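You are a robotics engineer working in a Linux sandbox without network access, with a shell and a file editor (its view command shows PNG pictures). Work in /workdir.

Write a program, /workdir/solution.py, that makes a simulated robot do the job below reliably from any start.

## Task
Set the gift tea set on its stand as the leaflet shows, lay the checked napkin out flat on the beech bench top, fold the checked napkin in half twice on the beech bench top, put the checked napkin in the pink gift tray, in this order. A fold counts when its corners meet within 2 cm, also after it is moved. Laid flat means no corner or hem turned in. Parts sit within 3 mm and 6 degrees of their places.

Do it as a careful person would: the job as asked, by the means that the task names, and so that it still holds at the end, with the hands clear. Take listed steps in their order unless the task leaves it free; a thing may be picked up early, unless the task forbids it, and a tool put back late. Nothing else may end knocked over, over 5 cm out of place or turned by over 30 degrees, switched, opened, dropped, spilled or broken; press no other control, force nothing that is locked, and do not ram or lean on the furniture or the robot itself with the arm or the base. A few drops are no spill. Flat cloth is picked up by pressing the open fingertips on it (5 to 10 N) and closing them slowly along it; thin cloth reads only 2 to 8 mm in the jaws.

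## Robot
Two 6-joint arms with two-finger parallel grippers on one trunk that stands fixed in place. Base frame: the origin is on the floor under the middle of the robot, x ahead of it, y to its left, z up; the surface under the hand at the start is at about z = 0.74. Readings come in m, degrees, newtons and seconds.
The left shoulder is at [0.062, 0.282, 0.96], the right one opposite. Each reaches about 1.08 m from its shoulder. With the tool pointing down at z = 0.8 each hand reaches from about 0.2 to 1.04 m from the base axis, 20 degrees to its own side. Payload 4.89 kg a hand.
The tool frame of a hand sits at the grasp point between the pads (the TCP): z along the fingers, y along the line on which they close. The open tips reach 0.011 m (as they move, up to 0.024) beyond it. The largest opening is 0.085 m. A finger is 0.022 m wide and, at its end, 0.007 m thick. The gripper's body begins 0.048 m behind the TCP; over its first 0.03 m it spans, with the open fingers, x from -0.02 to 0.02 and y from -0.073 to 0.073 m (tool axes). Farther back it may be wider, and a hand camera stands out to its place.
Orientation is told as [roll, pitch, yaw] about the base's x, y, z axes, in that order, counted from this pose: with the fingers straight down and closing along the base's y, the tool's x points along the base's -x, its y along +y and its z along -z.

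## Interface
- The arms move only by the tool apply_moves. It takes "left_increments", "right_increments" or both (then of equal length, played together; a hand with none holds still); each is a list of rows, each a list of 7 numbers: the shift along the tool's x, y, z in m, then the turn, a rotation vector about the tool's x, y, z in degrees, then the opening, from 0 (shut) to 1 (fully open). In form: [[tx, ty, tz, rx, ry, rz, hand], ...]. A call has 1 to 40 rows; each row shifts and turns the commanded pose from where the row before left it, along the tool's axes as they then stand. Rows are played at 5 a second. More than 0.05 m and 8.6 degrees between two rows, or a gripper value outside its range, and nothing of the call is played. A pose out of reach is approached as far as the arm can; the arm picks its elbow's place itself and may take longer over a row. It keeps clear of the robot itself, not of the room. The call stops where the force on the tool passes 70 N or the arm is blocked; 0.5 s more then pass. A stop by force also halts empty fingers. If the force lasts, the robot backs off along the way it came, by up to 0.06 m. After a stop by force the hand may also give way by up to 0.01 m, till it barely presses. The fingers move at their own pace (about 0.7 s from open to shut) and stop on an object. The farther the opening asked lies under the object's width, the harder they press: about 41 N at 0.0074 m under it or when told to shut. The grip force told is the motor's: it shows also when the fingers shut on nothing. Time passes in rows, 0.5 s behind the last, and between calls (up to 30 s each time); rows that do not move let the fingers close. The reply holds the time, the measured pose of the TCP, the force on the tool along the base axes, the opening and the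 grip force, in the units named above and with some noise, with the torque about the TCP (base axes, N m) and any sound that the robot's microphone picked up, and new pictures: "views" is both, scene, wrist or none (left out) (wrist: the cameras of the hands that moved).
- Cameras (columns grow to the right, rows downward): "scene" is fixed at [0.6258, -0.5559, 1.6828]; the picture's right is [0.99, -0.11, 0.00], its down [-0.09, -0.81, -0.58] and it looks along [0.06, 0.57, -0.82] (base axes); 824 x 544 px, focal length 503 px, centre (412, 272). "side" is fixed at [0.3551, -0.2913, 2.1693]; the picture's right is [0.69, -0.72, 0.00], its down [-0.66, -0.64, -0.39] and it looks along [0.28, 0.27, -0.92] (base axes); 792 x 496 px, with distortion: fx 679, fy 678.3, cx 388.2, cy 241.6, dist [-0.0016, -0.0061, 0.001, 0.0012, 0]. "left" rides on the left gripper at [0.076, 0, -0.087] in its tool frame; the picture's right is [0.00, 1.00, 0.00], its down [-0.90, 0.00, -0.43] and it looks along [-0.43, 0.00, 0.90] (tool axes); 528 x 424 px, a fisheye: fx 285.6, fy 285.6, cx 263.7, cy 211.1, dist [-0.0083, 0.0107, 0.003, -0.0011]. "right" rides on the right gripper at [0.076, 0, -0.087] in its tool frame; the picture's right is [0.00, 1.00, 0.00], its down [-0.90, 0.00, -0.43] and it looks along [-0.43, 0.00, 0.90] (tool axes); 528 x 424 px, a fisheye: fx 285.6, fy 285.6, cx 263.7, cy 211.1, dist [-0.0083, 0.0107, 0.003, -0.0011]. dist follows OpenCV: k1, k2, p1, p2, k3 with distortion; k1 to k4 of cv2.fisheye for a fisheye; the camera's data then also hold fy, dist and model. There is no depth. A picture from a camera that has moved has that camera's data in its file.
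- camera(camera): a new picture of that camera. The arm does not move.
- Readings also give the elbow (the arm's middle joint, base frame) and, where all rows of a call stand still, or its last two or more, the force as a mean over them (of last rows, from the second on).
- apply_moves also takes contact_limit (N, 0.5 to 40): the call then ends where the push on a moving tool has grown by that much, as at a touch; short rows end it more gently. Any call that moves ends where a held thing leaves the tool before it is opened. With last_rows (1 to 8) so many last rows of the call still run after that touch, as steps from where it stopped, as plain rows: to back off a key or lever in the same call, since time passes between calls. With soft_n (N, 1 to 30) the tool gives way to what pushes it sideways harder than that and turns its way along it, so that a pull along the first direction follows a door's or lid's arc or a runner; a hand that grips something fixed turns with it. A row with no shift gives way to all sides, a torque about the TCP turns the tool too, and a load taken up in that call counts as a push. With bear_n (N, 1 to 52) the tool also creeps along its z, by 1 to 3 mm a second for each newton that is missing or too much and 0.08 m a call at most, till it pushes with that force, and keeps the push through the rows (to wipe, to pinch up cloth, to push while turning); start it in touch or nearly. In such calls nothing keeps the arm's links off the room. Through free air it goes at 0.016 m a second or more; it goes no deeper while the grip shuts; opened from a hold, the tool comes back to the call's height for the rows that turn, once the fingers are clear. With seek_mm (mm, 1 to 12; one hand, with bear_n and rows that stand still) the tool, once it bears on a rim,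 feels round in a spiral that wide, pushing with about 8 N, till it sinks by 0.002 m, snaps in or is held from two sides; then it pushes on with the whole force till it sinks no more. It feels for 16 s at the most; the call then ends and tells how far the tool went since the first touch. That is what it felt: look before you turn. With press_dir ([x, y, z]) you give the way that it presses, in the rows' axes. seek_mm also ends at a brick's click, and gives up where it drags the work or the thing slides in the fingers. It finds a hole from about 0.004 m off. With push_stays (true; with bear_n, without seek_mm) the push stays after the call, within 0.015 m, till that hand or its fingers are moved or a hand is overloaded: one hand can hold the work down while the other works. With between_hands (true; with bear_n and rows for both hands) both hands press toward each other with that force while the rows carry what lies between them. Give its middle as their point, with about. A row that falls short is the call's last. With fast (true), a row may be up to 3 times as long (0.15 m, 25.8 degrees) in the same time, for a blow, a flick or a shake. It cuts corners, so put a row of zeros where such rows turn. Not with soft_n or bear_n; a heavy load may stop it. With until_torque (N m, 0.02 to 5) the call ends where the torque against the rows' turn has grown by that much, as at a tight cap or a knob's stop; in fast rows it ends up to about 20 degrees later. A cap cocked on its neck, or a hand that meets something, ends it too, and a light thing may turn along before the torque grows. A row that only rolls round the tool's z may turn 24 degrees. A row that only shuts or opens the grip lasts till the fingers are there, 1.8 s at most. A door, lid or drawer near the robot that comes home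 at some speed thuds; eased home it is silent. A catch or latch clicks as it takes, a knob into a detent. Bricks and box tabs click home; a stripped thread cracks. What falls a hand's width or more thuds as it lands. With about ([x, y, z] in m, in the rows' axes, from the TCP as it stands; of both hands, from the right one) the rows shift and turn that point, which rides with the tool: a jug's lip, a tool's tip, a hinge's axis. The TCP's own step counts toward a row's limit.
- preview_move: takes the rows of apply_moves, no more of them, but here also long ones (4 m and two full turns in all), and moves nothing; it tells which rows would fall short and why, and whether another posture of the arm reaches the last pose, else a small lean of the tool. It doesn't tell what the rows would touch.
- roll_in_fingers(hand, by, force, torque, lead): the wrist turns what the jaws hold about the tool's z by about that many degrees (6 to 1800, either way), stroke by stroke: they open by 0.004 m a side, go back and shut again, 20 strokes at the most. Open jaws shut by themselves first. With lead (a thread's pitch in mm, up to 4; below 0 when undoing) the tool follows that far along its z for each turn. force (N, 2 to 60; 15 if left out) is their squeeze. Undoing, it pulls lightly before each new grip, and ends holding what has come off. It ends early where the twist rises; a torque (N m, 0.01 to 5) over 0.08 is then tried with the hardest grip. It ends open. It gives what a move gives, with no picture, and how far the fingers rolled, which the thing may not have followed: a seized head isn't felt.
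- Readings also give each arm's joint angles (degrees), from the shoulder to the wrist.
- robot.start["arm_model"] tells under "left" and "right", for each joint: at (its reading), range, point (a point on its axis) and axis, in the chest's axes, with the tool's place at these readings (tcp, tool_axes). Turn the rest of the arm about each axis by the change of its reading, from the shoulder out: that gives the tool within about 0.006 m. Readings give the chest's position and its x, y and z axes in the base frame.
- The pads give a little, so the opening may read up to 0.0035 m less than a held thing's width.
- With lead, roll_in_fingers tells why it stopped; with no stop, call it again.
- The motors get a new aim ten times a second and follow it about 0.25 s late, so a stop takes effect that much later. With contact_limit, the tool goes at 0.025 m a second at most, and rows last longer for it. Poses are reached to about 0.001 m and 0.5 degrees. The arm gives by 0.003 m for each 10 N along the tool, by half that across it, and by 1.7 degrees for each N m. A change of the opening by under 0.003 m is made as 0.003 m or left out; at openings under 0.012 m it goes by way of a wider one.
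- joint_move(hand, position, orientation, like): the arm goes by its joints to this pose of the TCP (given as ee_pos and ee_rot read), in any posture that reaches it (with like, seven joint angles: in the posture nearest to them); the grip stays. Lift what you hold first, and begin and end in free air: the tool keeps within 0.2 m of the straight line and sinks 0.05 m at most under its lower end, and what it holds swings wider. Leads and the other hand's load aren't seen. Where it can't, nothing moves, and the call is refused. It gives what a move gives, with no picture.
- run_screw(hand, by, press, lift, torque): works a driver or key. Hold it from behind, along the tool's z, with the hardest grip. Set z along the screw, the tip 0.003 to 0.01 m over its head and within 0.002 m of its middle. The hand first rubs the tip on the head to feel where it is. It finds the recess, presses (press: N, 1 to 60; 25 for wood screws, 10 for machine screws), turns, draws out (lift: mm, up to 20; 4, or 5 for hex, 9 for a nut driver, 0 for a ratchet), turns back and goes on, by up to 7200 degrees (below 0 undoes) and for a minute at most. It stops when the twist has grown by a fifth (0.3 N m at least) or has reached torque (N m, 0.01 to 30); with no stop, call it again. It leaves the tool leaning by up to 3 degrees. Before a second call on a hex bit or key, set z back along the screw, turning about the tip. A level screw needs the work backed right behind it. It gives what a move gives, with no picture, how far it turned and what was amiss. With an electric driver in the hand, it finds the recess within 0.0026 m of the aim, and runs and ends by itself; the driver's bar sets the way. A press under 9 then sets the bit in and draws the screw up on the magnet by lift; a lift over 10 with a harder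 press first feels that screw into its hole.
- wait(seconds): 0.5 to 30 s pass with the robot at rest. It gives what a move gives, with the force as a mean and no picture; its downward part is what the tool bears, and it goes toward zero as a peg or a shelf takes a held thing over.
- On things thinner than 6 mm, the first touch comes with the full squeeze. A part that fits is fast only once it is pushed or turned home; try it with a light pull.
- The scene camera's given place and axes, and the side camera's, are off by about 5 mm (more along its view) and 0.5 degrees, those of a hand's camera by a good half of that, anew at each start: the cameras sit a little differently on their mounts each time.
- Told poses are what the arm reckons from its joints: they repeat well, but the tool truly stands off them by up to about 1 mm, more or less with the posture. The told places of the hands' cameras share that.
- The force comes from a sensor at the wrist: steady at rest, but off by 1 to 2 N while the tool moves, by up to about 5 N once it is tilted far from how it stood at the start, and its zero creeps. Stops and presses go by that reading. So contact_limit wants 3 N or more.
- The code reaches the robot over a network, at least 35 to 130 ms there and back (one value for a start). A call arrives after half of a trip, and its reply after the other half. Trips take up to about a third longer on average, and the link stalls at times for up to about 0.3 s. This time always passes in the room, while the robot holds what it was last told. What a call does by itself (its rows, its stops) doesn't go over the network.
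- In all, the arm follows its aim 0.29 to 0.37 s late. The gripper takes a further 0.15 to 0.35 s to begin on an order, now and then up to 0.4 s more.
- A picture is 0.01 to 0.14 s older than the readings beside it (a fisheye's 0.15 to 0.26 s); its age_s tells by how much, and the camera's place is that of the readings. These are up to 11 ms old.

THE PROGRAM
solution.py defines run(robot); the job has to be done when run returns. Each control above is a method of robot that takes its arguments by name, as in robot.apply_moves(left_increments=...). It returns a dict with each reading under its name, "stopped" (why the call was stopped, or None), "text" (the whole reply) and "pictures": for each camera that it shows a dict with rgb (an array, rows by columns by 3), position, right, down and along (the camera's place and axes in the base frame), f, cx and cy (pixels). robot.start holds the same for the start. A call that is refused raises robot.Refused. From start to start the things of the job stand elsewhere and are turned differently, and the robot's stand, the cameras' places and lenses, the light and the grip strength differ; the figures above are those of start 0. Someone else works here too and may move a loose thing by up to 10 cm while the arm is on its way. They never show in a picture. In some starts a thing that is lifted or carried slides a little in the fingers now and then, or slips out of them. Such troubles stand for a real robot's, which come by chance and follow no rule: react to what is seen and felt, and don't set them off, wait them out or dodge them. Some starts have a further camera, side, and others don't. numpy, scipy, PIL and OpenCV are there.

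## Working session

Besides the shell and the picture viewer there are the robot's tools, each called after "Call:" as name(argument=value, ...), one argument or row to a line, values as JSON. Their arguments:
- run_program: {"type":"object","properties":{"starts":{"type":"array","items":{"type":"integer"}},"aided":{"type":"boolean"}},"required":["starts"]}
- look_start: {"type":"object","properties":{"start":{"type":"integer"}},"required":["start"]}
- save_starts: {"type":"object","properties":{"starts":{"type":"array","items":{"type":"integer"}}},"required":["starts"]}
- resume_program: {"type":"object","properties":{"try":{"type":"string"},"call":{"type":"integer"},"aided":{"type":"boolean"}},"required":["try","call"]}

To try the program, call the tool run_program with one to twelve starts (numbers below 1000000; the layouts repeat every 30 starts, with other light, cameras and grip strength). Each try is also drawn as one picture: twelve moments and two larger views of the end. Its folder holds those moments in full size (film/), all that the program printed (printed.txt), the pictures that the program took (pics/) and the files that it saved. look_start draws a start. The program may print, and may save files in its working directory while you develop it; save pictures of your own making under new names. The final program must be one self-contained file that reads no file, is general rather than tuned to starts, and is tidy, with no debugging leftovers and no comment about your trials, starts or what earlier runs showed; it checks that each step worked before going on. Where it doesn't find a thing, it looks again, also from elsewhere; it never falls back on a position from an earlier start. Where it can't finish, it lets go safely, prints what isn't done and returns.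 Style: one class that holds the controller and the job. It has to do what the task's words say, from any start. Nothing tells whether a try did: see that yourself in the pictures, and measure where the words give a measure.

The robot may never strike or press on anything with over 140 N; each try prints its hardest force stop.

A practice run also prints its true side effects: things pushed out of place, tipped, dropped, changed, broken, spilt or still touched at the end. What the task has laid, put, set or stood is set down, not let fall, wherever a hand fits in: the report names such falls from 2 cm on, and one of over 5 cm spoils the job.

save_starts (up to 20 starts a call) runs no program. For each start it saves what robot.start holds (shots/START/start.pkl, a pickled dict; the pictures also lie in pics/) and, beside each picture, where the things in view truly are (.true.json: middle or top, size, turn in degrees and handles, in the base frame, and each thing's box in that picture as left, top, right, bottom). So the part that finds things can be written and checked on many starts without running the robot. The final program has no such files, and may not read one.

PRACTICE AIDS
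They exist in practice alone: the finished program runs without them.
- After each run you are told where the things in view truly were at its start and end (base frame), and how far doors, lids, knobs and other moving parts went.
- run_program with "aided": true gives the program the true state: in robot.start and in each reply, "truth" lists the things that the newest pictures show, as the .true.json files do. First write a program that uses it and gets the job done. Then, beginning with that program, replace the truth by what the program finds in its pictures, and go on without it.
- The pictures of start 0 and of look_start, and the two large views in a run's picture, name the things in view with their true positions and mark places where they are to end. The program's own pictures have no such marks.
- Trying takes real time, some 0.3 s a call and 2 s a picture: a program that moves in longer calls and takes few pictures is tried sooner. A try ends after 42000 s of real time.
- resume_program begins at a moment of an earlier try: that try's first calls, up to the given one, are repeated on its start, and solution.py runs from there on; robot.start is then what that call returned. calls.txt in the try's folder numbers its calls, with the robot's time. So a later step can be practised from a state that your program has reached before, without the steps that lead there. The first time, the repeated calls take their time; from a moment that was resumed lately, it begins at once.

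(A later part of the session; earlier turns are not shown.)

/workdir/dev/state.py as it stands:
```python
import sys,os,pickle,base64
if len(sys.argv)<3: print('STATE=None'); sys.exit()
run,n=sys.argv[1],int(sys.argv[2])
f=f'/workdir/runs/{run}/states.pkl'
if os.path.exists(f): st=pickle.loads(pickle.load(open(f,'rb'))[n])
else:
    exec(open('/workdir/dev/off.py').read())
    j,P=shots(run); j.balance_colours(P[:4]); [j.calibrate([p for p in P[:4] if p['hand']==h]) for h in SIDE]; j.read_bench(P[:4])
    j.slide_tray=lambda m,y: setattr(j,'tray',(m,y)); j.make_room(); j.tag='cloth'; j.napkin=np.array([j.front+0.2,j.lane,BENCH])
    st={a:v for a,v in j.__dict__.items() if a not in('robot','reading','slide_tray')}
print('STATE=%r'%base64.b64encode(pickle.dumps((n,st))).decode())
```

```bash
cd /workdir && ls . src dev && cat mk.sh && wc -l src/*.py && cat src/f_cloth.py
```

```text
.:
__pycache__
dev
lg.sh
mk.sh
mont.py
pics
runs
shots
solution.py
src
start0
truth.py
v

dev:
base.py
base2.py
cam.py
e1.py
e10.py
e11.py
e2.py
e3.py
e4.py
e5.py
e6.py
e7.py
e8.py
e9.py
f_cloth_arcfold.txt
f_cloth_ridge.txt
g_fold_ridge.txt
g_fold_strip.txt
g_fold_wipe.txt
kin.py
ll.py
log.py
m1.py
m2.py
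m3.py
m4.py
m5.py
m6.py
nl.sh
off.py
rl.sh
rm.sh
sim.py
state.py
t_after.py
t_cal.py
t_camoff.py
t_col.py
t_dry.py
t_edge.py
t_edge2.py
t_edge3.py
t_f1.py
t_f2.py
t_fing.py
t_first.py
t_fit0.py
t_fit1.py
t_fold.py
t_fold2.py
t_fold3.py
t_fold4.py
t_folded.py
t_home.py
t_id.py
t_last.py
t_lies.py
t_load.py
t_mask.py
t_noplan.py
t_pair.py
t_pair0.py
t_parts.py
t_peek.py
t_plan.py
t_plan2.py
t_plan3.py
t_plan4.py
t_plan5.py
t_plan6.py
t_rel.py
t_restand.py
t_ridge.py
t_sc.py
t_scene.py
t_seat.py
t_seq.py
t_shape.py
t_stand.py
t_stock.py
t_stock2.py
t_survey.py
t_tab.py
t_tips.py
t_top.py
t_twist.py
t_views.py
t_w.py
t_why.py
t_x4.py
t_yaw.py
tl.sh
tools.py
v.sh
x1.py
x1v.sh
x2.py
x3.py
x4.py
x5.py
x6.py
xl.sh
xv.sh
xx.py

src:
a_head.py
a_model.py
b_motion.py
c_scene.py
d_tea.py
e_tray.py
f_cloth.py
g_fold.py
cat src/[a-y]_*.py dev/log.py dev/$1.py > solution.py
python3 dev/state.py $2 $3 >> solution.py
python3 -m py_compile solution.py
   225 src/a_head.py
   178 src/a_model.py
   235 src/b_motion.py
   149 src/c_scene.py
   349 src/d_tea.py
    55 src/e_tray.py
   388 src/f_cloth.py
   141 src/g_fold.py
  1720 total

    # ------------------------------------------------------------------ seeing the napkin

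    def outline(self, pictures, middle, half, cell):
        """The napkin round middle as seen from above: its border in steps of 1 mm, anticlockwise; or None."""
        image, seen, places = self.plan_view(pictures, middle - half, middle + half, cell, BENCH + 0.002)
        on_bench = (places[..., 0] > self.front) & (places[..., 1] > self.right_edge)
        mask = self.cloth_mask(image, seen & on_bench, cell)
        if not mask.any():
            return None
        cells = cv2.findContours(mask.astype(np.uint8), cv2.RETR_EXTERNAL, cv2.CHAIN_APPROX_NONE)[0][0][:, 0, ::-1]
        border = gaussian_filter1d(places[cells[:, 0], cells[:, 1]], 0.0012 / cell, axis=0, mode="wrap")
        border = border if np.cross(border, np.roll(border, -1, 0))[:, 2].sum() > 0 else border[::-1]
        way = np.r_[0, np.cumsum(np.linalg.norm(np.diff(border, axis=0), axis=1))]
        border = np.column_stack([np.interp(np.arange(0, way[-1], 0.001), way, column) for column in border.T])
        seen[[0, -1]] = seen[:, [0, -1]] = False
        (xx, xy), (_, yy) = (np.gradient(slope) for slope in np.gradient(tones(image, 0.002 / cell)[0]))
        weave = (xx - yy + 2j * xy) ** 2 / (np.hypot(xx - yy, 2 * xy) + 1e-9)
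        inner = grown(mask, -0.005 / cell)
        return {"border": border, "area": mask.sum() * cell ** 2, "middle": level(places[mask].mean(0), BENCH),
                "cut": places[mask & grown(~seen & on_bench, 3)], "inner": places[inner], "weave": weave[inner],
                "hidden": places[~seen | ~on_bench][::3]}

    def see_napkin(self, hands=("right", "left"), distance=0.44, whole=True):
        """The napkin's outline, from further viewpoints until all of it is in the pictures."""
        pictures, target, view = [], self.napkin, None
        for attempt in range(4):
            if target is not None:
                picture = self.look(hands, target, distance if attempt == 0 else 0.34, tilts=(5, 18, 30, 42))
                pictures += [picture] if picture else []
                view = self.outline(pictures, self.napkin, 0.36, 0.00125)
            if view is None and whole:
                pictures = self.overview(0.04 * attempt)
                view = self.outline(pictures, np.array([0.65, 0.0, BENCH]), 0.6, 0.002)
            if view is not None:
                self.napkin = view["middle"]
                if len(view["cut"]) < 10 or not whole:
                    break
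                target = level(view["cut"][len(view["cut"]) // 2] + self.napkin, 2 * BENCH) / 2
        if view is None:
            raise Trouble("the napkin was not found")
        return view

    @staticmethod
    def line_through(points):
        middle = points.mean(0)
        direction = np.linalg.svd(points - middle, full_matrices=False)[2][0]
        return middle, direction * np.sign(direction @ (points[-1] - points[0]))

    @staticmethod
    def crossing(a, b):
        return a[0] + a[1] * np.cross(b[0] - a[0], b[1])[2] / np.cross(a[1], b[1])[2]

    @staticmethod
    def along_checks(view, point, direction):
        """1 if the checks round the point run along the direction, -1 if they run slantwise to it."""
        weave = view["weave"][np.linalg.norm(view["inner"] - point, axis=1) < 0.02]
        return (weave.sum() * (direction[0] - 1j * direction[1]) ** 4).real / (np.abs(weave).sum() + 1e-9)

    def corners(self, view):
        """Corners of the napkin that lie free: right angles of the border whose legs follow the checks."""
        border, found = view["border"], []
        for near, far in ((5, 26), (15, 42)):
            legs = [np.roll(border, -s * far, 0) - np.roll(border, -s * near, 0) for s in (1, -1)]
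            opening = np.degrees(np.arctan2(np.cross(*legs)[:, 2], (legs[0] * legs[1]).sum(1)))
            crooked = 2 * (far - near) - 1000 * sum(np.linalg.norm(leg, axis=1) for leg in legs)
            chord = np.linalg.norm(np.roll(border, near, 0) - np.roll(border, -near, 0), axis=1)
            cost = np.abs(opening - 90) / 20 + crooked / 1.5
            candidates = np.flatnonzero(cost < 1.3)
            for i in candidates[np.argsort(cost[candidates] + 0.3 * chord[candidates] / (0.001 * near))]:
                lines = [self.line_through(border[(i + s * np.arange(near, far)) % len(border)]) for s in (1, -1)]
                point, inward = self.crossing(*lines), unit(lines[0][1] + lines[1][1])
                if any(np.linalg.norm(point - corner["point"]) < 0.025 for corner in found):
                    continue
                aligned = -self.along_checks(view, point + 0.027 * inward, inward)
                around = border[(i + np.arange(-20, 21)) % len(border)]
                tip = around[(around @ inward).argmin()]
                hidden = len(view["hidden"]) and np.linalg.norm(view["hidden"] - tip, axis=1).min() < 0.012
                if aligned > 0.25 and not hidden:
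                    found.append({"point": point, "tip": tip, "inward": inward, "hems": [line[1] for line in lines], "index": i,
                                  "quality": aligned - 0.3 * cost[i] - 20 * np.linalg.norm(point - tip)})
        return sorted(found, key=lambda corner: -corner["quality"])

    def quadrangle(self, view):
        """The four-sided figure that the border follows: its corners, how much each lacks, and the deepest bay."""
        border = view["border"]
        middle, yaw, sides = rectangle(border)
        lines, stretches = [], []
        for k in range(4):
            out, along = heading(yaw + 90 * k), heading(yaw + 90 * k + 90)
            depth, offset = sides[k % 2] / 2 - (border - middle) @ out, (border - middle) @ along
            stretch = (np.abs(offset) < sides[1 - k % 2] / 2 - 0.035) & (depth < min(sides) / 2)
            if stretch.sum() < 40:
                return None
            points = border[stretch][np.argsort(offset[stretch])]
            keep = np.ones(len(points), bool)
            for _ in range(3):
                line = self.line_through(points[keep])
                inside = (points - line[0]) @ np.cross(UP, line[1])
                keep = inside <= max(0.002, np.median(inside))
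            lines.append(line)
            stretches.append(np.column_stack([points, inside]))
        points = np.array([self.crossing(a, b) for a, b in zip(lines, lines[1:] + lines[:1])])
        lack, stretches = np.linalg.norm(border - points[:, None], axis=-1).min(1), np.vstack(stretches)
        apart = (np.linalg.norm(stretches[:, None, :3] - points, axis=-1) > 0.015 + 1.6 * lack).all(1)
        return {"points": points, "lack": lack, "bay": stretches[apart, 3].max(initial=0.0),
                "sides": np.linalg.norm(np.roll(points, -1, 0) - points, axis=1)}

    def spots(self, view, gather=GATHER):
        """Where the napkin can be pinched: its corners, then other points at which the border sticks out."""
        border, spots = view["border"], self.corners(view)
        ahead, behind = np.roll(border, -18, 0) - border, np.roll(border, 18, 0) - border
        sharpness = np.cross(ahead, behind)[:, 2] / 0.018 ** 2
        for i in np.argsort(-sharpness):
            if sharpness[i] > -0.1 and all(np.linalg.norm(border[i] - spot["tip"]) > 0.04 for spot in spots):
                spots.append({"point": border[i], "tip": border[i], "inward": unit(np.cross(UP, ahead[i] - behind[i])),
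                              "hems": [unit(ahead[i]), unit(behind[i])], "index": i, "quality": 0.3 * sharpness[i] - 1})
        return [{**spot, "gather": gather} for spot in spots]

    def hem_pairs(self, view, spots):
        """Pairs of spots, anticlockwise, with the border's length between them; those most likely joined by a hem first."""
        border, pairs = view["border"], []
        hemlike = [self.along_checks(view, point, unit(ahead - behind))
                   for point, ahead, behind in zip(border[::10], np.roll(border, -6, 0)[::10], np.roll(border, 6, 0)[::10])]
        for a, b in itertools.permutations(spots, 2):
            steps = (b["index"] - a["index"]) % len(border)
            if 0.15 < np.linalg.norm(a["point"] - b["point"]) < 0.315 and steps < 400:
                passed = sum(25 < (spot["index"] - a["index"]) % len(border) < steps - 25 for spot in spots if spot["quality"] > -0.4)
                rank = a["quality"] + b["quality"] - 0.009 * max(0, abs(steps - 290) - 10) - 0.3 * passed
                rank += 0.7 * np.take(hemlike, a["index"] // 10 + np.arange(2, steps // 10 - 1), mode="wrap").mean()
                pairs.append((rank, a, b, steps / 1000))
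        return sorted(pairs, key=lambda pair: -pair[0])

    # ------------------------------------------------------------------ handling the napkin

    def pinch_poses(self, spot, axes):
        """Poses above the spot, with the fingers down astride the napkin's border, and with them shut."""
        gather = spot["gather"]
        half = gather / 2 + 0.003
        down = self.touching(level(spot["tip"] + (gather - half) * spot["inward"], BENCH + 0.004), axes, 2 * half / JAWS)
        return (down[0] + 0.08 * UP, axes), down, (down[0] + (half - 0.006) * spot["inward"], axes)

    def pinch_ways(self, hand, spot, leans=(0, 20, -20)):
        """Tool axes with which that hand can pinch there."""
        sides = [s * np.cross(UP, spot["inward"]) for s in (1, -1)]
        ways = [tool(side, side, lean) for lean in leans for side in sides]
        return [axes for axes in ways if all(reach(hand, *pose) for pose in self.pinch_poses(spot, axes))
                and self.clear({hand: self.pinch_poses(spot, axes)[1]}, 0.5)]

    def pinch(self, grips, exact=False):
        """Pinches the napkin (hand -> spot, axes); the inner finger stays where it is set down.

        Unless the spots are exact, they are corrected by a look from close by."""
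        self.travel({hand: self.pinch_poses(*grip)[0] for hand, grip in grips.items()}, 0.5, BENCH + 0.08)
        poses = {}
        for hand, (spot, axes) in grips.items():
            view = self.outline([self.shoot(hand)], spot["tip"], 0.07, 0.0007)
            offsets = view["border"] - spot["tip"] if view else np.ones((1, 3))
            offsets = offsets[np.linalg.norm(offsets, axis=1) < 0.025]
            outermost = offsets @ spot["inward"] + 0.4 * np.abs(offsets @ np.cross(UP, spot["inward"]))
            if len(offsets) < 10 or np.linalg.norm(offsets[outermost.argmin()]) > 0.022:
                raise Trouble("the napkin is not where it was seen")
            self.log('offset',hand,offsets[outermost.argmin()])
            poses[hand] = self.pinch_poses({**spot, "tip": spot["tip"] + offsets[outermost.argmin()] * (not exact)}, axes)
        self.move({hand: [self.to(opening=(grips[hand][0]["gather"] + 0.006) / JAWS), self.to(down[0] + 0.02 * UP), self.to(*down, rows=2)]
                   for hand, (_, down, _) in poses.items()}, 0.03)
        rows = round(max(spot["gather"] for spot, _ in grips.values()) / 0.01)
        self.move({hand: [self.to(rows=4), self.to(self.pose(hand)[0] + shut[0] - down[0], opening=0.12, rows=rows), self.to(opening=0)]
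                   for hand, (_, down, shut) in poses.items()}, bear_n=7)
        self.move({hand: [self.to(self.pose(hand)[0] + 0.015 * UP, rows=2)] for hand in grips})
        self.log('pinched',{h:self.width(h) for h in grips})
        if not all(self.holding(hand) for hand in grips):
            raise Trouble("a pinch came up empty")

    def follow(self, stations, step=0.03):
        self.move({hand: [self.to(*station[hand]) for station in stations] for hand in stations[0]}, step)

    @staticmethod
    def release(station):
        """Stations by which leaning hands lift the upper finger off the cloth and draw the lower one out from under it."""
        return [{hand: (p + 0.015 * np.sign(axes[2, 1]) * axes[:, 1] - back * unit(level(axes[:, 2])) + up * UP, axes)
                 for hand, (p, axes) in station.items()} for back, up in ((0, 0), (0.045, 0.003), (0.045, 0.045))]

    def let_go(self, station, retreat):
        """Opens the hands that stand at the station, and withdraws them to the retreat."""
        opened, out, raised = self.release(station)
        self.move({hand: [self.to(level(station[hand][0], opened[hand][0][2]), opening=0.1), self.to(*opened[hand], 0.35, 2),
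                          self.to(rows=3), self.to(*out[hand], rows=4), self.to(*raised[hand], rows=2), self.to(*retreat[hand])]
                   for hand in station})

    def put_down(self):
        """Brings whatever cloth the hands still hold back onto the bench and lets go of it there."""
        holders = [hand for hand in SIDE if self.holding(hand)]
        with contextlib.suppress(Trouble):
            if holders and max(self.pose(hand)[0][2] for hand in holders) > BENCH + 0.07:
                if len(holders) == 1:
                    self.go(OTHER[holders[0]], self.to(opening=0.4), self.to(rows=3))
                    self.park(OTHER[holders[0]])
                self.napkin = np.array([self.front + 0.2, self.lane, BENCH])
                places = {hand: self.napkin + [0.1, 0.1 * SIDE[hand] * (len(holders) - 1), 0.035] for hand in holders}
                self.move({hand: [self.to(level(places[hand], BENCH + 0.22), tool(self.pose(hand)[1][:, 0])),
                                  self.to(places[hand])] for hand in holders}, 0.03)
        for hand in SIDE:
            with contextlib.suppress(Trouble):
                if self.opening[hand] < 0.3 or self.pose(hand)[0][2] < BENCH + 0.06:
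                    self.go(hand, self.to(self.pose(hand)[0] + 0.01 * UP), self.to(opening=max(0.4, self.opening[hand])),
                            self.to(rows=3), self.to(self.pose(hand)[0] + 0.06 * UP, rows=3))

    def spread_stations(self, sides, gap, style):
        """Stations of both hands as they hang the napkin before the bench's edge and draw it onto the top."""
        hang_bearing, hang_lean, diagonal, lean = style

        def station(x, z, share):
            poses = {}
            for hand, side in sides.items():
                s, roll = SIDE[hand], diagonal * share
                axes = tool(side * heading(s * (90 + roll)), heading(s * (hang_bearing + share * (diagonal - hang_bearing))),
                            hang_lean + share * (lean - hang_lean))
                poses[hand] = self.touching(np.array([self.front + x, self.lane + s * gap / 2, BENCH + z]), axes)
            return poses

        return [station(*step) for step in ((0.12, 0.31, 0), (-0.05, 0.31, 0), (-0.05, 0.2, 0), (0.03, 0.17, 0), (0.14, 0.1, 0.3),
                                            (0.24, 0.035, 0.75), (0.305, 0.008, 1), (0.325, 0.005, 1))]

    def plan_spread(self, grips, hems):
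        """How to spread the napkin from these pinches, with the hems that lead from each to the other; or None."""
        sides = {hand: -np.sign(grips[hand][1][:, 0] @ hems[hand]) for hand in SIDE}
        poses = {hand: self.pinch_poses(*grip)[2] for hand, grip in grips.items()}
        tips = {hand: p + TIP * axes[:, 2] for hand, (p, axes) in poses.items()}
        across, middle = level(tips["left"] - tips["right"]), (tips["left"] + tips["right"]) / 2
        gap = min(np.linalg.norm(across), 0.22)
        middle = np.array([np.clip(middle[0], self.front + 0.12, self.front + 0.3), self.lane - 0.02, BENCH + 0.22])
        rise = [{hand: (p + 0.04 * UP, axes) for hand, (p, axes) in poses.items()}, {}]
        for hand, side in sides.items():
            out = SIDE[hand] * unit(across)
            rise[1][hand] = self.touching(middle + out * gap / 2, tool(side * out, out, 20))
        if not self.free(poses) or not self.carriable(rise):
            return None
        for end, hang in itertools.product(((45, 45), (30, 42), (45, 32), (15, 35), (60, 35)), ((90, 30), (45, 35), (10, 30))):
            stations = self.spread_stations(sides, 0.25, hang + end)
            if self.clear(stations[-1]) and self.carriable(rise[1:] + stations + self.release(stations[-1]) + stations[4:5]):
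                return sides, rise, hang + end, gap
        return None

    def spread(self, sides, rise, style, gap):
        """With the napkin in both hands: pulls it straight between them and lays it out."""
        self.follow(rise + self.spread_stations(sides, gap, style)[:1], 0.04)
        pulls = []
        for gap in (gap, *np.arange(gap + 0.01, 0.272, 0.008)):
            self.follow(self.spread_stations(sides, gap, style)[:1])
            self.move({hand: [self.to(rows=4)] for hand in SIDE})
            pulls.append((self.force("right") - self.force("left"))[1] / 2)
            if pulls[-1] - np.median(pulls) > 1.0:
                break
        self.log('gap',gap,np.array(pulls),style,sides)
        stations = self.spread_stations(sides, gap - 0.004, style)
        self.follow(stations[1:3], 0.035)
        self.follow(stations[3:], 0.025)
        self.let_go(stations[-1], stations[4])
        self.napkin = np.array([self.front + 0.2, self.lane, BENCH])

    def spread_by_pair(self, pairs, crosswise):
        """Spreads the napkin from the ends of a hem that lies straight. False if there is none in reach.

        A hem that lies across the bench is preferred if crosswise, else one that runs away from the robot."""
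        choices = []
        for rank, a, b, length in pairs:
            if np.linalg.norm(a["point"] - b["point"]) > max(0.88 * length, 0.22) and rank > pairs[0][0] - 0.9:
                for ends in (((a, 0), (b, 1)), ((b, 1), (a, 0))):
                    across = unit(ends[0][0]["point"] - ends[1][0]["point"])[1]
                    bonus = 0.15 * (ends[0][0] is a) + (0.2 if crosswise else -0.8) * abs(across) + 0.1 * across
                    choices += [(rank + bonus, dict(zip(SIDE, ends)))] * int(across > -0.4)
        for rank, ends in sorted(choices, key=lambda choice: -choice[0])[:10]:
            for both in itertools.product(*(self.pinch_ways(hand, ends[hand][0]) for hand in SIDE)):
                grips = {hand: (ends[hand][0], axes) for hand, axes in zip(SIDE, both)}
                plan = self.plan_spread(grips, {hand: spot["hems"][leg] for hand, (spot, leg) in ends.items()})
                if plan:
                    self.log('pair',rank,[(c['tip'],round(c['quality'],2)) for c,_ in ends.values()])
                    self.pinch(grips)
                    self.spread(*plan)
                    return True
        return False

    def draw_out(self, leads, view):
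        """The right hand draws the napkin along the bench by one of these corners (spot, hem) and keeps hold of it."""
        self.park("left")
        for (spot, hem), x, bearing in itertools.product(leads, (0.17, 0.24), (90, 60, 120)):
            goal = np.array([self.front + x, max(self.lane - 0.15, self.right_edge + 0.12), BENCH])
            twist = Rotation.from_rotvec(swing(hem, heading(bearing))).as_matrix()
            moved = {**spot, "tip": goal, "inward": twist @ spot["inward"]}
            taut = np.linalg.norm(view["border"] - goal, axis=1).max() > 0.31
            path = [(0.12, 0.06)] if taut else [(0.27, 0.25), (0.27, 0.38), (0.2, 0.24), (0.09, 0.09)]
            for axes in self.pinch_ways("right", spot):
                above, _, shut = self.pinch_poses(spot, axes)
                end = tool(twist @ axes[:, 0])
                stations = [(shut[0] + 0.05 * UP, axes), *(self.touching(goal + [0, y, z], end) for y, z in path),
                            (self.pinch_poses(moved, end)[2][0] + 0.012 * UP, end)]
                stations = [{"right": pose} for pose in stations]
                if self.carriable(stations) and self.route({"right": above}, BENCH + 0.08):
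                    self.log('draw',spot['tip'],spot['quality'],taut,bearing)
                    self.pinch({"right": (spot, axes)})
                    self.follow(stations, 0.03)
                    self.napkin = goal + [0, 0.17, 0]
                    return (moved, end), twist @ hem
        raise Trouble("the napkin is out of reach")

    def spread_by_second(self, grip, hem):
        """With one corner in the right hand: the left takes the corner that trails behind it, and both spread the napkin."""
        held, choices = grip[0]["tip"] + grip[0]["gather"] * grip[0]["inward"], []
        for spot in self.spots(self.see_napkin(["left"], 0.38, whole=False), grip[0]["gather"]):
            chord = level(held - spot["point"])
            leg = min(spot["hems"], key=lambda leg: angle(leg, chord))
            if 0.17 < np.linalg.norm(chord) < 0.31:
                choices.append((spot["quality"] - 10 * abs(np.linalg.norm(chord) - 0.27) - angle(leg, chord) / 60, spot, leg))
        for rank, spot, leg in sorted(choices, key=lambda choice: -choice[0])[:4]:
            for axes in self.pinch_ways("left", spot):
                plan = self.plan_spread({"left": (spot, axes), "right": grip}, {"left": leg, "right": hem})
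                if plan and self.route({"left": self.pinch_poses(spot, axes)[0]}, BENCH + 0.08):
                    self.log('second',rank,spot['tip'],spot['quality'])
                    self.pinch({"left": (spot, axes)})
                    self.spread(*plan)
                    return
        raise Trouble("no second corner is in reach")

    def settle(self, corner, inward, turned=0.0, height=0.005):
        """Strokes a curled corner outward with the open fingers, then bends its crease back with half a pinch."""
        opening, ways = 0.034 / JAWS, []
        for hand, side, lean in itertools.product(SIDE, (1, -1), (0, 20, -20)):
            axes = tool(side * np.cross(UP, inward), np.cross(UP, inward), lean)
            poses = [self.touching(level(corner + (0.017 + d) * inward, BENCH + z), axes, opening)
                     for d, z in ((0.03 + 2 * turned, 0.04), (0.03 + 2 * turned, height), (0.01, height))]
            if all(reach(hand, *pose) for pose in poses) and self.clear({hand: poses[2]}, opening):
                ways.append((self.effort(hand, poses[0]) + 5 * abs(lean), hand, poses))
        if not ways:
            raise Trouble("a corner of the napkin is out of reach")
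        _, hand, poses = min(ways, key=lambda way: way[0])
        self.travel({hand: poses[0]}, opening, BENCH + 0.05)
        self.go(hand, self.to(*poses[1], rows=3), self.to(*poses[2]), step=0.008)
        self.go(hand, self.to(rows=5), self.to(self.pose(hand)[0] + 0.0055 * inward, opening=opening - 0.011 / JAWS, rows=2),
                self.to(rows=3), bear_n=7)
        self.go(hand, self.to(self.pose(hand)[0] + 0.04 * UP, rows=4))

    def settle_corners(self, shape, which):
        points = shape["points"]
        for i in which:
            self.settle(points[i], self.corner_of(points, i)["inward"], min(shape["lack"][i], 0.04))

    @staticmethod
    def corner_of(points, i):
        return {"tip": points[i], "gather": GATHER, "inward": unit(unit(points[i - 1] - points[i]) + unit(points[(i + 1) % 4] - points[i]))}

    def lay_out(self, attempts=16):
        """Gets the napkin to lie flat, and returns its four corners."""
        strokes, stalled, best, lack = 0, 0, 0.0, 1.0
        for attempt in range(attempts):
            try:
                view = self.see_napkin()
                shape, slack = self.quadrangle(view), 0.0005 * attempt
                self.log('area',round(view['area']/0.09,3),shape and (shape['lack'],round(shape['bay'],4),shape['sides']))
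                if (shape and shape["bay"] < 0.008 + slack and np.abs(shape["sides"] - NAPKIN).max() < 0.011 + slack
                        and shape["lack"].max() < 0.042):
                    curled = shape["lack"] > 0.014 + slack * (strokes > 1)
                    if strokes == 0:
                        curled |= shape["points"][:, 0] > shape["points"][:, 0].mean()
                    if not curled.any():
                        return shape["points"]
                    if strokes == 0 or strokes < 3 and shape["lack"].max() < max(0.022, lack - 0.005):
                        strokes, lack = strokes + 1, shape["lack"].max()
                        self.settle_corners(shape, np.flatnonzero(curled))
                        continue
                strokes, stalled, best = 0, 0 if view["area"] > best else stalled + 1, max(best, 1.1 * view["area"])
                spots, crumpled = self.spots(view), view["area"] < 0.06
                pairs = self.hem_pairs(view, spots)
                likely = [pair for pair in pairs if not crumpled or pair[0] > 0.1 + 0.5 * stalled]
                if not self.spread_by_pair(likely, crumpled or stalled % 2 == 0):
                    leads = [min((a, a["hems"][0]), (b, b["hems"][1]), key=lambda lead: lead[0]["tip"][1]) for rank, a, b, _ in pairs[:3] if rank > -0.3]
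                    leads += [(spot, hem) for spot in spots for hem in spot["hems"]]
                    self.spread_by_second(*self.draw_out(leads[stalled % 4:], view))
            except Trouble as trouble:
                self.log('TROUBLE',trouble,self.reading['stopped'],self.reading['text'][-200:])
                self.put_down()
        raise Trouble("the napkin could not be laid flat")

    def make_room(self):
        """Chooses the strip of bench for the napkin and slides the tray out of it."""
        ends = [place[0][1] - np.abs(turn(UP, place[1])[1, :2]) @ size[:2] for place, size in ((self.stand, STAND), (self.board, BOARD))]
        self.lane = min(ends[0] - 0.235, ends[1] - 0.22, 0.0)
        self.slide_tray(np.array([self.front + 0.565, self.right_edge + 0.135, BENCH]), 0.0)
```

```bash
cd /workdir && cat src/g_fold.py && cat dev/m4.py && cat dev/log.py
```

```text
    # ------------------------------------------------------------------ folding the napkin

    def fold_arc(self, hand, spot, axes, target, end):
        """Poses that carry a pinched corner over in an arc; the part in the fingers unrolls onto the target."""
        a, b = spot["tip"] + spot["gather"] * spot["inward"], self.landing(target)
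        arc = np.radians(np.linspace(0, 180, 9)[1:])
        turned = between(hand, self.pinch_poses(spot, axes)[2], self.touching(b, end), np.minimum(arc / 2.7, 1))
        return [self.touching(level(a + (b - a) * (1 - np.cos(t)) / 2, BENCH + 0.008 + 0.32 * np.linalg.norm(b - a) * np.sin(t)), pose[1])
                for t, pose in zip(arc, turned)]

    @staticmethod
    def landing(target):
        return level(target["tip"] + (target["gather"] - 0.004) * target["inward"] + 0.005 * target["back"], BENCH + 0.008)

    def landing_ways(self, hand, target, outer):
        """Costs and poses of a hand that leans out over the target corner with that finger (1 or -1) below."""
        out = -target["inward"]
        ways = [(2 * (45 - lean) + abs(tilt), self.touching(self.landing(target), turn(out, tilt) @ tool(outer * np.cross(UP, out), out, lean)))
                for lean in (45, 32, 20) for tilt in (0, 15, -15, 30, -30)]
        return [(cost, pose) for cost, pose in ways
                if all(reach(hand, *station[hand]) and self.clear(station) for station in [{hand: pose}, *self.release({hand: pose})])]

    def plan_fold(self, points, layers=1):
        """Cost, grips and stations that carry the first two corners over onto the opposite ones; or None.

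        Two loose layers at the first corner are both caught only by a wide pinch of an upright hand."""
        moves, plans = [], []
        for a, b in ((0, 3), (1, 2)):
            loose = layers > 1 and a == 0
            extras = {"gather": WIDE_GATHER if loose else GATHER, "back": unit(points[a] - points[b]), "care": 4 if loose else 1}
            moves.append([{**self.corner_of(points, i), **extras} for i in (a, b)])
        for order, fingers in itertools.product((moves, moves[::-1]), itertools.product((1, -1), repeat=2)):
            starts, ends = [], []
            for hand, (spot, target), finger in zip(SIDE, order, fingers):
                starts.append([(spot["care"] * angle(axes[:, 2], -UP), self.pinch_poses(spot, axes)[1])
                               for axes in self.pinch_ways(hand, spot, (0, 15, -15, 30, -30, 42, -42)) if finger * axes[:, 1] @ spot["inward"] > 0])
                ends.append(self.landing_ways(hand, target, finger))
            pairs = [sorted(((a[0] + b[0], {"left": a[1], "right": b[1]}) for a, b in itertools.product(*ways)), key=lambda pair: pair[0])
                     for ways in (starts, ends)]
            pairs = [(pair for pair in pairs[0] if self.free(pair[1])),
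                     (pair for pair in pairs[1] if all(map(self.free, [pair[1], *self.release(pair[1])])))]
            pairs = [list(itertools.islice(ways, 5)) for ways in pairs]
            plans += [(a[0] + b[0], order, a[1], b[1]) for a, b in itertools.product(*pairs)]
        for cost, order, start, end in sorted(plans, key=lambda plan: plan[0]):
            grips = {hand: (spot, start[hand][1]) for hand, (spot, _) in zip(SIDE, order)}
            arcs = [self.fold_arc(hand, *grips[hand], target, end[hand][1]) for hand, (_, target) in zip(SIDE, order)]
            stations = [dict(zip(SIDE, pair)) for pair in zip(*arcs)]
            if (all(abs(turns(hand, start[hand], end[hand])[1]) < 150 for hand in SIDE)
                    and self.carriable([start, *stations, *self.release(stations[-1]), stations[3]])):
                self.log('plan',layers,round(cost),[(h,spot['care'],round(angle(A[:,2],-UP)),round(angle(end[h][1][:,2],-UP))) for h,(spot,A) in grips.items()])
                return cost, grips, stations
        return None

    def fold(self, grips, stations):
        self.pinch(grips, exact=True)
        self.follow(stations, 0.02)
        self.let_go(stations[-1], stations[3])

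    def see_folded(self, spine, least, most):
        """The folded napkin's figure, the edge that faces spine first; its sides must lie between these lengths."""
        shape = self.quadrangle(self.see_napkin())
        if shape:
            first = np.argmax((shape["points"] + np.roll(shape["points"], -1, 0)) @ spine)
            shape.update({key: np.roll(shape[key], -first, 0) for key in ("points", "lack", "sides")})
        self.log('folded',shape and (shape['sides'],shape['lack'],round(shape['bay'],4)))
        if not shape or (shape["sides"] < np.tile(least, 2)).any() or (shape["sides"] > np.tile(most, 2)).any():
            raise Trouble("the napkin's edges do not meet")
        return shape

    @staticmethod
    def right_first(points):
        """Corners of the once folded napkin (the fold's ends first) in the order for folding its right end to the left."""
        return points[[2, 1, 0, 3] if points[1, 1] < points[0, 1] else [3, 0, 1, 2]]

    def fold_first(self, points):
        """Folds the flat napkin in half toward the robot or away from it, and returns the way the fold faces."""
        options = []
        for corners in sorted((np.roll(points, -edge, 0) for edge in range(4)), key=lambda c: (c[0] - c[3])[0])[::3]:
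            halved = np.vstack([(corners[:2] + corners[:1:-1]) / 2, corners[2:]])
            plan = self.plan_fold(corners)
            after = plan and self.plan_fold(self.right_first(halved), 2)
            options += [(plan[0] + after[0], *plan[1:], halved)] if after else []
        if not options:
            raise Trouble("the arms do not reach for the folds")
        _, grips, stations, halved = min(options, key=lambda option: option[0])
        self.fold(grips, stations)
        self.nap('released')
        self.napkin, spine = halved.mean(0), unit(halved[0] - halved[3])
        self.settle_corners(self.see_folded(spine, (0.27, 0.125), (0.33, 0.17)), (2, 3))
        self.nap('settled')
        return spine

    def fold_second(self, points):
        """Folds the right end of the once folded napkin onto the left one."""
        points = self.right_first(points)
        plan = self.plan_fold(points, 2)
        if plan is None:
            raise Trouble("the arms do not reach for the second fold")
        self.frame=(points[3],unit(points[3]-points[0]),unit(points[2]-points[3])); self.nap('before')
        self.fold(*plan[1:])
        self.nap('released2')
        self.napkin = (points.mean(0) + points[2:].mean(0)) / 2
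        for i in (3, 2, 3, 3):
            shape=self.quadrangle(self.see_napkin()); P=shape['points'] if shape else points; k=np.linalg.norm(P-points[i],axis=1).argmin()
            self.settle(P[k], self.corner_of(P, k)["inward"], 0.016, 0.007)
            self.nap('smoothed')

    def fetch_tray(self, corner):
        """Slides the tray round so that one of its corners faces this corner of the napkin."""
        def margin(place):
            rim = place[0] + np.array([heading(place[1] + 45 + 90 * k) for k in range(4)]) * TRAY[0] * np.sqrt(2)
            rim = np.linspace(rim, np.roll(rim, 1, 0), 9).reshape(-1, 3) + TRAY[2] * UP
            return min(place[0][0] - self.front - 0.1, place[0][1] - self.right_edge - 0.1, self.leaflet_gap(rim).min() - 0.025)

        natural = bearing_of(-corner["inward"])
        bearings = sorted(np.arange(-140, -19, 5), key=lambda bearing: abs(bearing - natural))
        place = max(((level(corner["tip"] + 0.19 * heading(b), BENCH), b % 90 - 45) for b in bearings), key=lambda p: min(margin(p), 0))
        self.park("left")
        self.slide_tray(*place)

    def load_tray(self, corner):
        """Pinches the corner in which both folds meet, and draws the napkin by it over the tray's wall into the tray."""
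        ahead = max((heading(self.tray[1] + 45 + 90 * k) for k in range(4)), key=lambda way: way @ (self.tray[0] - corner["tip"]))
        twist = Rotation.from_rotvec(swing(-corner["inward"], ahead)).as_matrix()
        for axes in self.pinch_ways("right", corner):
            shut = self.pinch_poses(corner, axes)[2]
            stations = [{"right": pose} for pose in ((shut[0] + 0.03 * UP, axes), *(
                self.touching(self.tray[0] + way * ahead + z * UP, twist @ axes)
                for way, z in ((-0.16, 0.06), (-0.04, 0.06), (0.03, 0.03), (0.075, 0.012))))]
            if self.carriable(stations):
                break
        else:
            raise Trouble("the arm does not reach from the napkin to the tray")
        self.pinch({"right": (corner, axes)}, exact=True)
        self.nap('pinched')
        self.follow(stations, 0.012)
        self.nap('drawn')
        self.go("right", self.to(stations[-1]["right"][0] + 0.008 * ahead, opening=0.25, rows=3), self.to(rows=3))
        self.go("right", self.to(self.pose("right")[0] + 0.06 * UP, rows=5))
        self.napkin = self.tray[0]
def main(j):
    if not STATE: j.survey(); j.park('left'); j.make_room()
    j.tag='cloth'; stage=globals().get('VARIANT',{}).get('stage',0)
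    if stage<1:
        P=j.lay_out(12); j.log('flat',P); j.nap('flat')
        s=j.fold_first(P)
    else: s=heading(VARIANT.get('spine',0))
    if stage<2:
        P=j.see_folded(s,(0.27,0.125),(0.33,0.17))['points']
        j.fold_second(P)
    def apex():
        P=j.see_folded(heading(-90),(0.1,0.1),(0.2,0.2))['points']; return j.corner_of(P,int(np.argmax(P[:2]@s)))
    c=apex(); j.look(['right','left'],j.napkin,0.24,tilts=(25,15,35))
    j.fetch_tray(c); j.log('tray',j.tray,j.tray_home)
    j.load_tray(apex()); j.nap('loaded'); j.see_folded(heading(0),(0.1,0.1),(0.2,0.2)); j.look(['right','left'],j.napkin,0.24,tilts=(25,15,35)); j.park('left')
    j.slide_tray(*j.tray_home,walls=(270,90,180)); j.park('left','right'); j.nap('end')


import pickle, time, traceback, base64, sys
class Proxy:
    def __init__(s,robot,job): s.r=robot; s.j=job; s.n=0; s.start=robot.start; s.Refused=robot.Refused; s.states={}
    def __getattr__(s,name):
        f=getattr(s.r,name)
        def call(**k):
            s.states[s.n]=pickle.dumps({a:v for a,v in s.j.__dict__.items() if a not in('robot','reading','shots','truth','seen_truth','lines')})
            r=f(**k); s.n+=1; return r
        return call
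class Dev(TeaSetJob):
    def __init__(self, robot):
        super().__init__(Proxy(robot,self)); self.shots=[]; self.tag=''; self.truth={}; self.note(robot.start); self.lines=open('log.txt','w')
        if STATE:
            n,st=pickle.loads(base64.b64decode(STATE)); self.__dict__.update(st); self.robot.n=n
            if 'left_ee_pos' not in self.reading: self.reading=robot.wait(seconds=0.5); self.robot.n+=1
            self.opening={h:float(min(1,self.width(h)/JAWS)) if self.width(h)>0.004 else 0.0 for h in SIDE}
    def note(self,r):
        T={}
        for t in r.get('truth') or []: T.setdefault(t['name'],[]).append(t)
        for k,v in T.items():
            if k!='gift teacup' or len(v)>=len(self.truth.get(k,[])): self.truth[k]=v
        self.seen_truth=T
    def log(self,*a):
        with np.printoptions(precision=4,suppress=True,legacy='1.25'): print(self.reading['time_s'],'#%d'%self.robot.n,' '.join(str(x) for x in a).replace('array','').replace('\n',''),file=self.lines,flush=True)
    def shoot(self,hand):
        r=self.robot.camera(camera=hand); self.note(r); raw=dict(r['pictures'][hand])
        self.shots.append(dict(hand=hand,raw={**raw,'rgb':cv2.imencode('.png',raw['rgb'])[1]},tag=self.tag,truth=self.seen_truth,mount=self.mount[hand],balance=self.balance[hand],call=self.robot.n,reading={k:v for k,v in self.reading.items() if k not in('pictures','truth','text','arm_model')}))
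        f=sys._getframe(1); names=[]
        while f and len(names)<4: names.append(f.f_code.co_name); f=f.f_back
        self.shots[-1]['by']=names
        nap=self.seen_truth.get('checked napkin')
        self.log('shot',len(self.shots)-1,hand,'/'.join(names[:3]),([[round(1000*o[0]),round(1000*o[1]),round(1000*o[2]-740)] for o in nap[0]['own_corners']],nap[0]['lies_open']) if nap and self.tag=='cloth' else '')
        return self.develop(hand,raw)
    def told(self,kind,pose):
        c=pose[0]+pose[1]@{'pot':[0.0041,0,0.0235],'lid':[0,0,0.013],'cup':[0.0017,0,0.0115]}[kind]
        out='at %s tilt %.1f yaw %.1f'%((1000*c).round(1),angle(pose[1][:,2],UP),bearing_of(pose[1][:,0]))
        T=self.seen_truth.get({'pot':'gift teapot','lid':'coiled teapot lid','cup':'gift teacup'}[kind])
        if T:
            t=min(T,key=lambda t:np.linalg.norm(t['centre']-c)); out+=' ERR %s true tilt %d yaw %d'%((1000*(c-t['centre'])).round(1),t['tilt'],t['yaw'])
        return out
    def nap(self,label):
        self.note(self.robot.camera(camera='scene')); nap=self.seen_truth.get('checked napkin')
        if nap:
            C=np.array(nap[0]['own_corners']); D=sorted(round(1000*np.linalg.norm(a-b)) for a,b in itertools.combinations(C,2))
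            self.log('NAP',label,[[round(1000*o[0]),round(1000*o[1]),round(1000*o[2]-740)] for o in C],D,nap[0]['lies_open'])
            if getattr(self,'frame',None):
                o,u,v=self.frame; o=C.mean(0) if label in('pinched','drawn','loaded','end') else o
                self.log('REL',label,' '.join('%d,%d,%d'%(1000*(c-o)@u,1000*(c-o)@v,1000*c[2]-740) for c in C),'max',max([d for d in D if d<100] or [0]),'top',round(1000*nap[0]['top_z']-740))
    def finish(self):
        self.robot.states[self.robot.n]=pickle.dumps({a:v for a,v in self.__dict__.items() if a not in('robot','reading','shots','truth','seen_truth','lines')})
        pickle.dump(self.shots,open('shots.pkl','wb')); pickle.dump(self.robot.states,open('states.pkl','wb'))
def run(robot):
    j=Dev(robot)
    try: main(j)
    except Exception as e: print(repr(e)[:200]); j.log(traceback.format_exc())
    j.finish()
```

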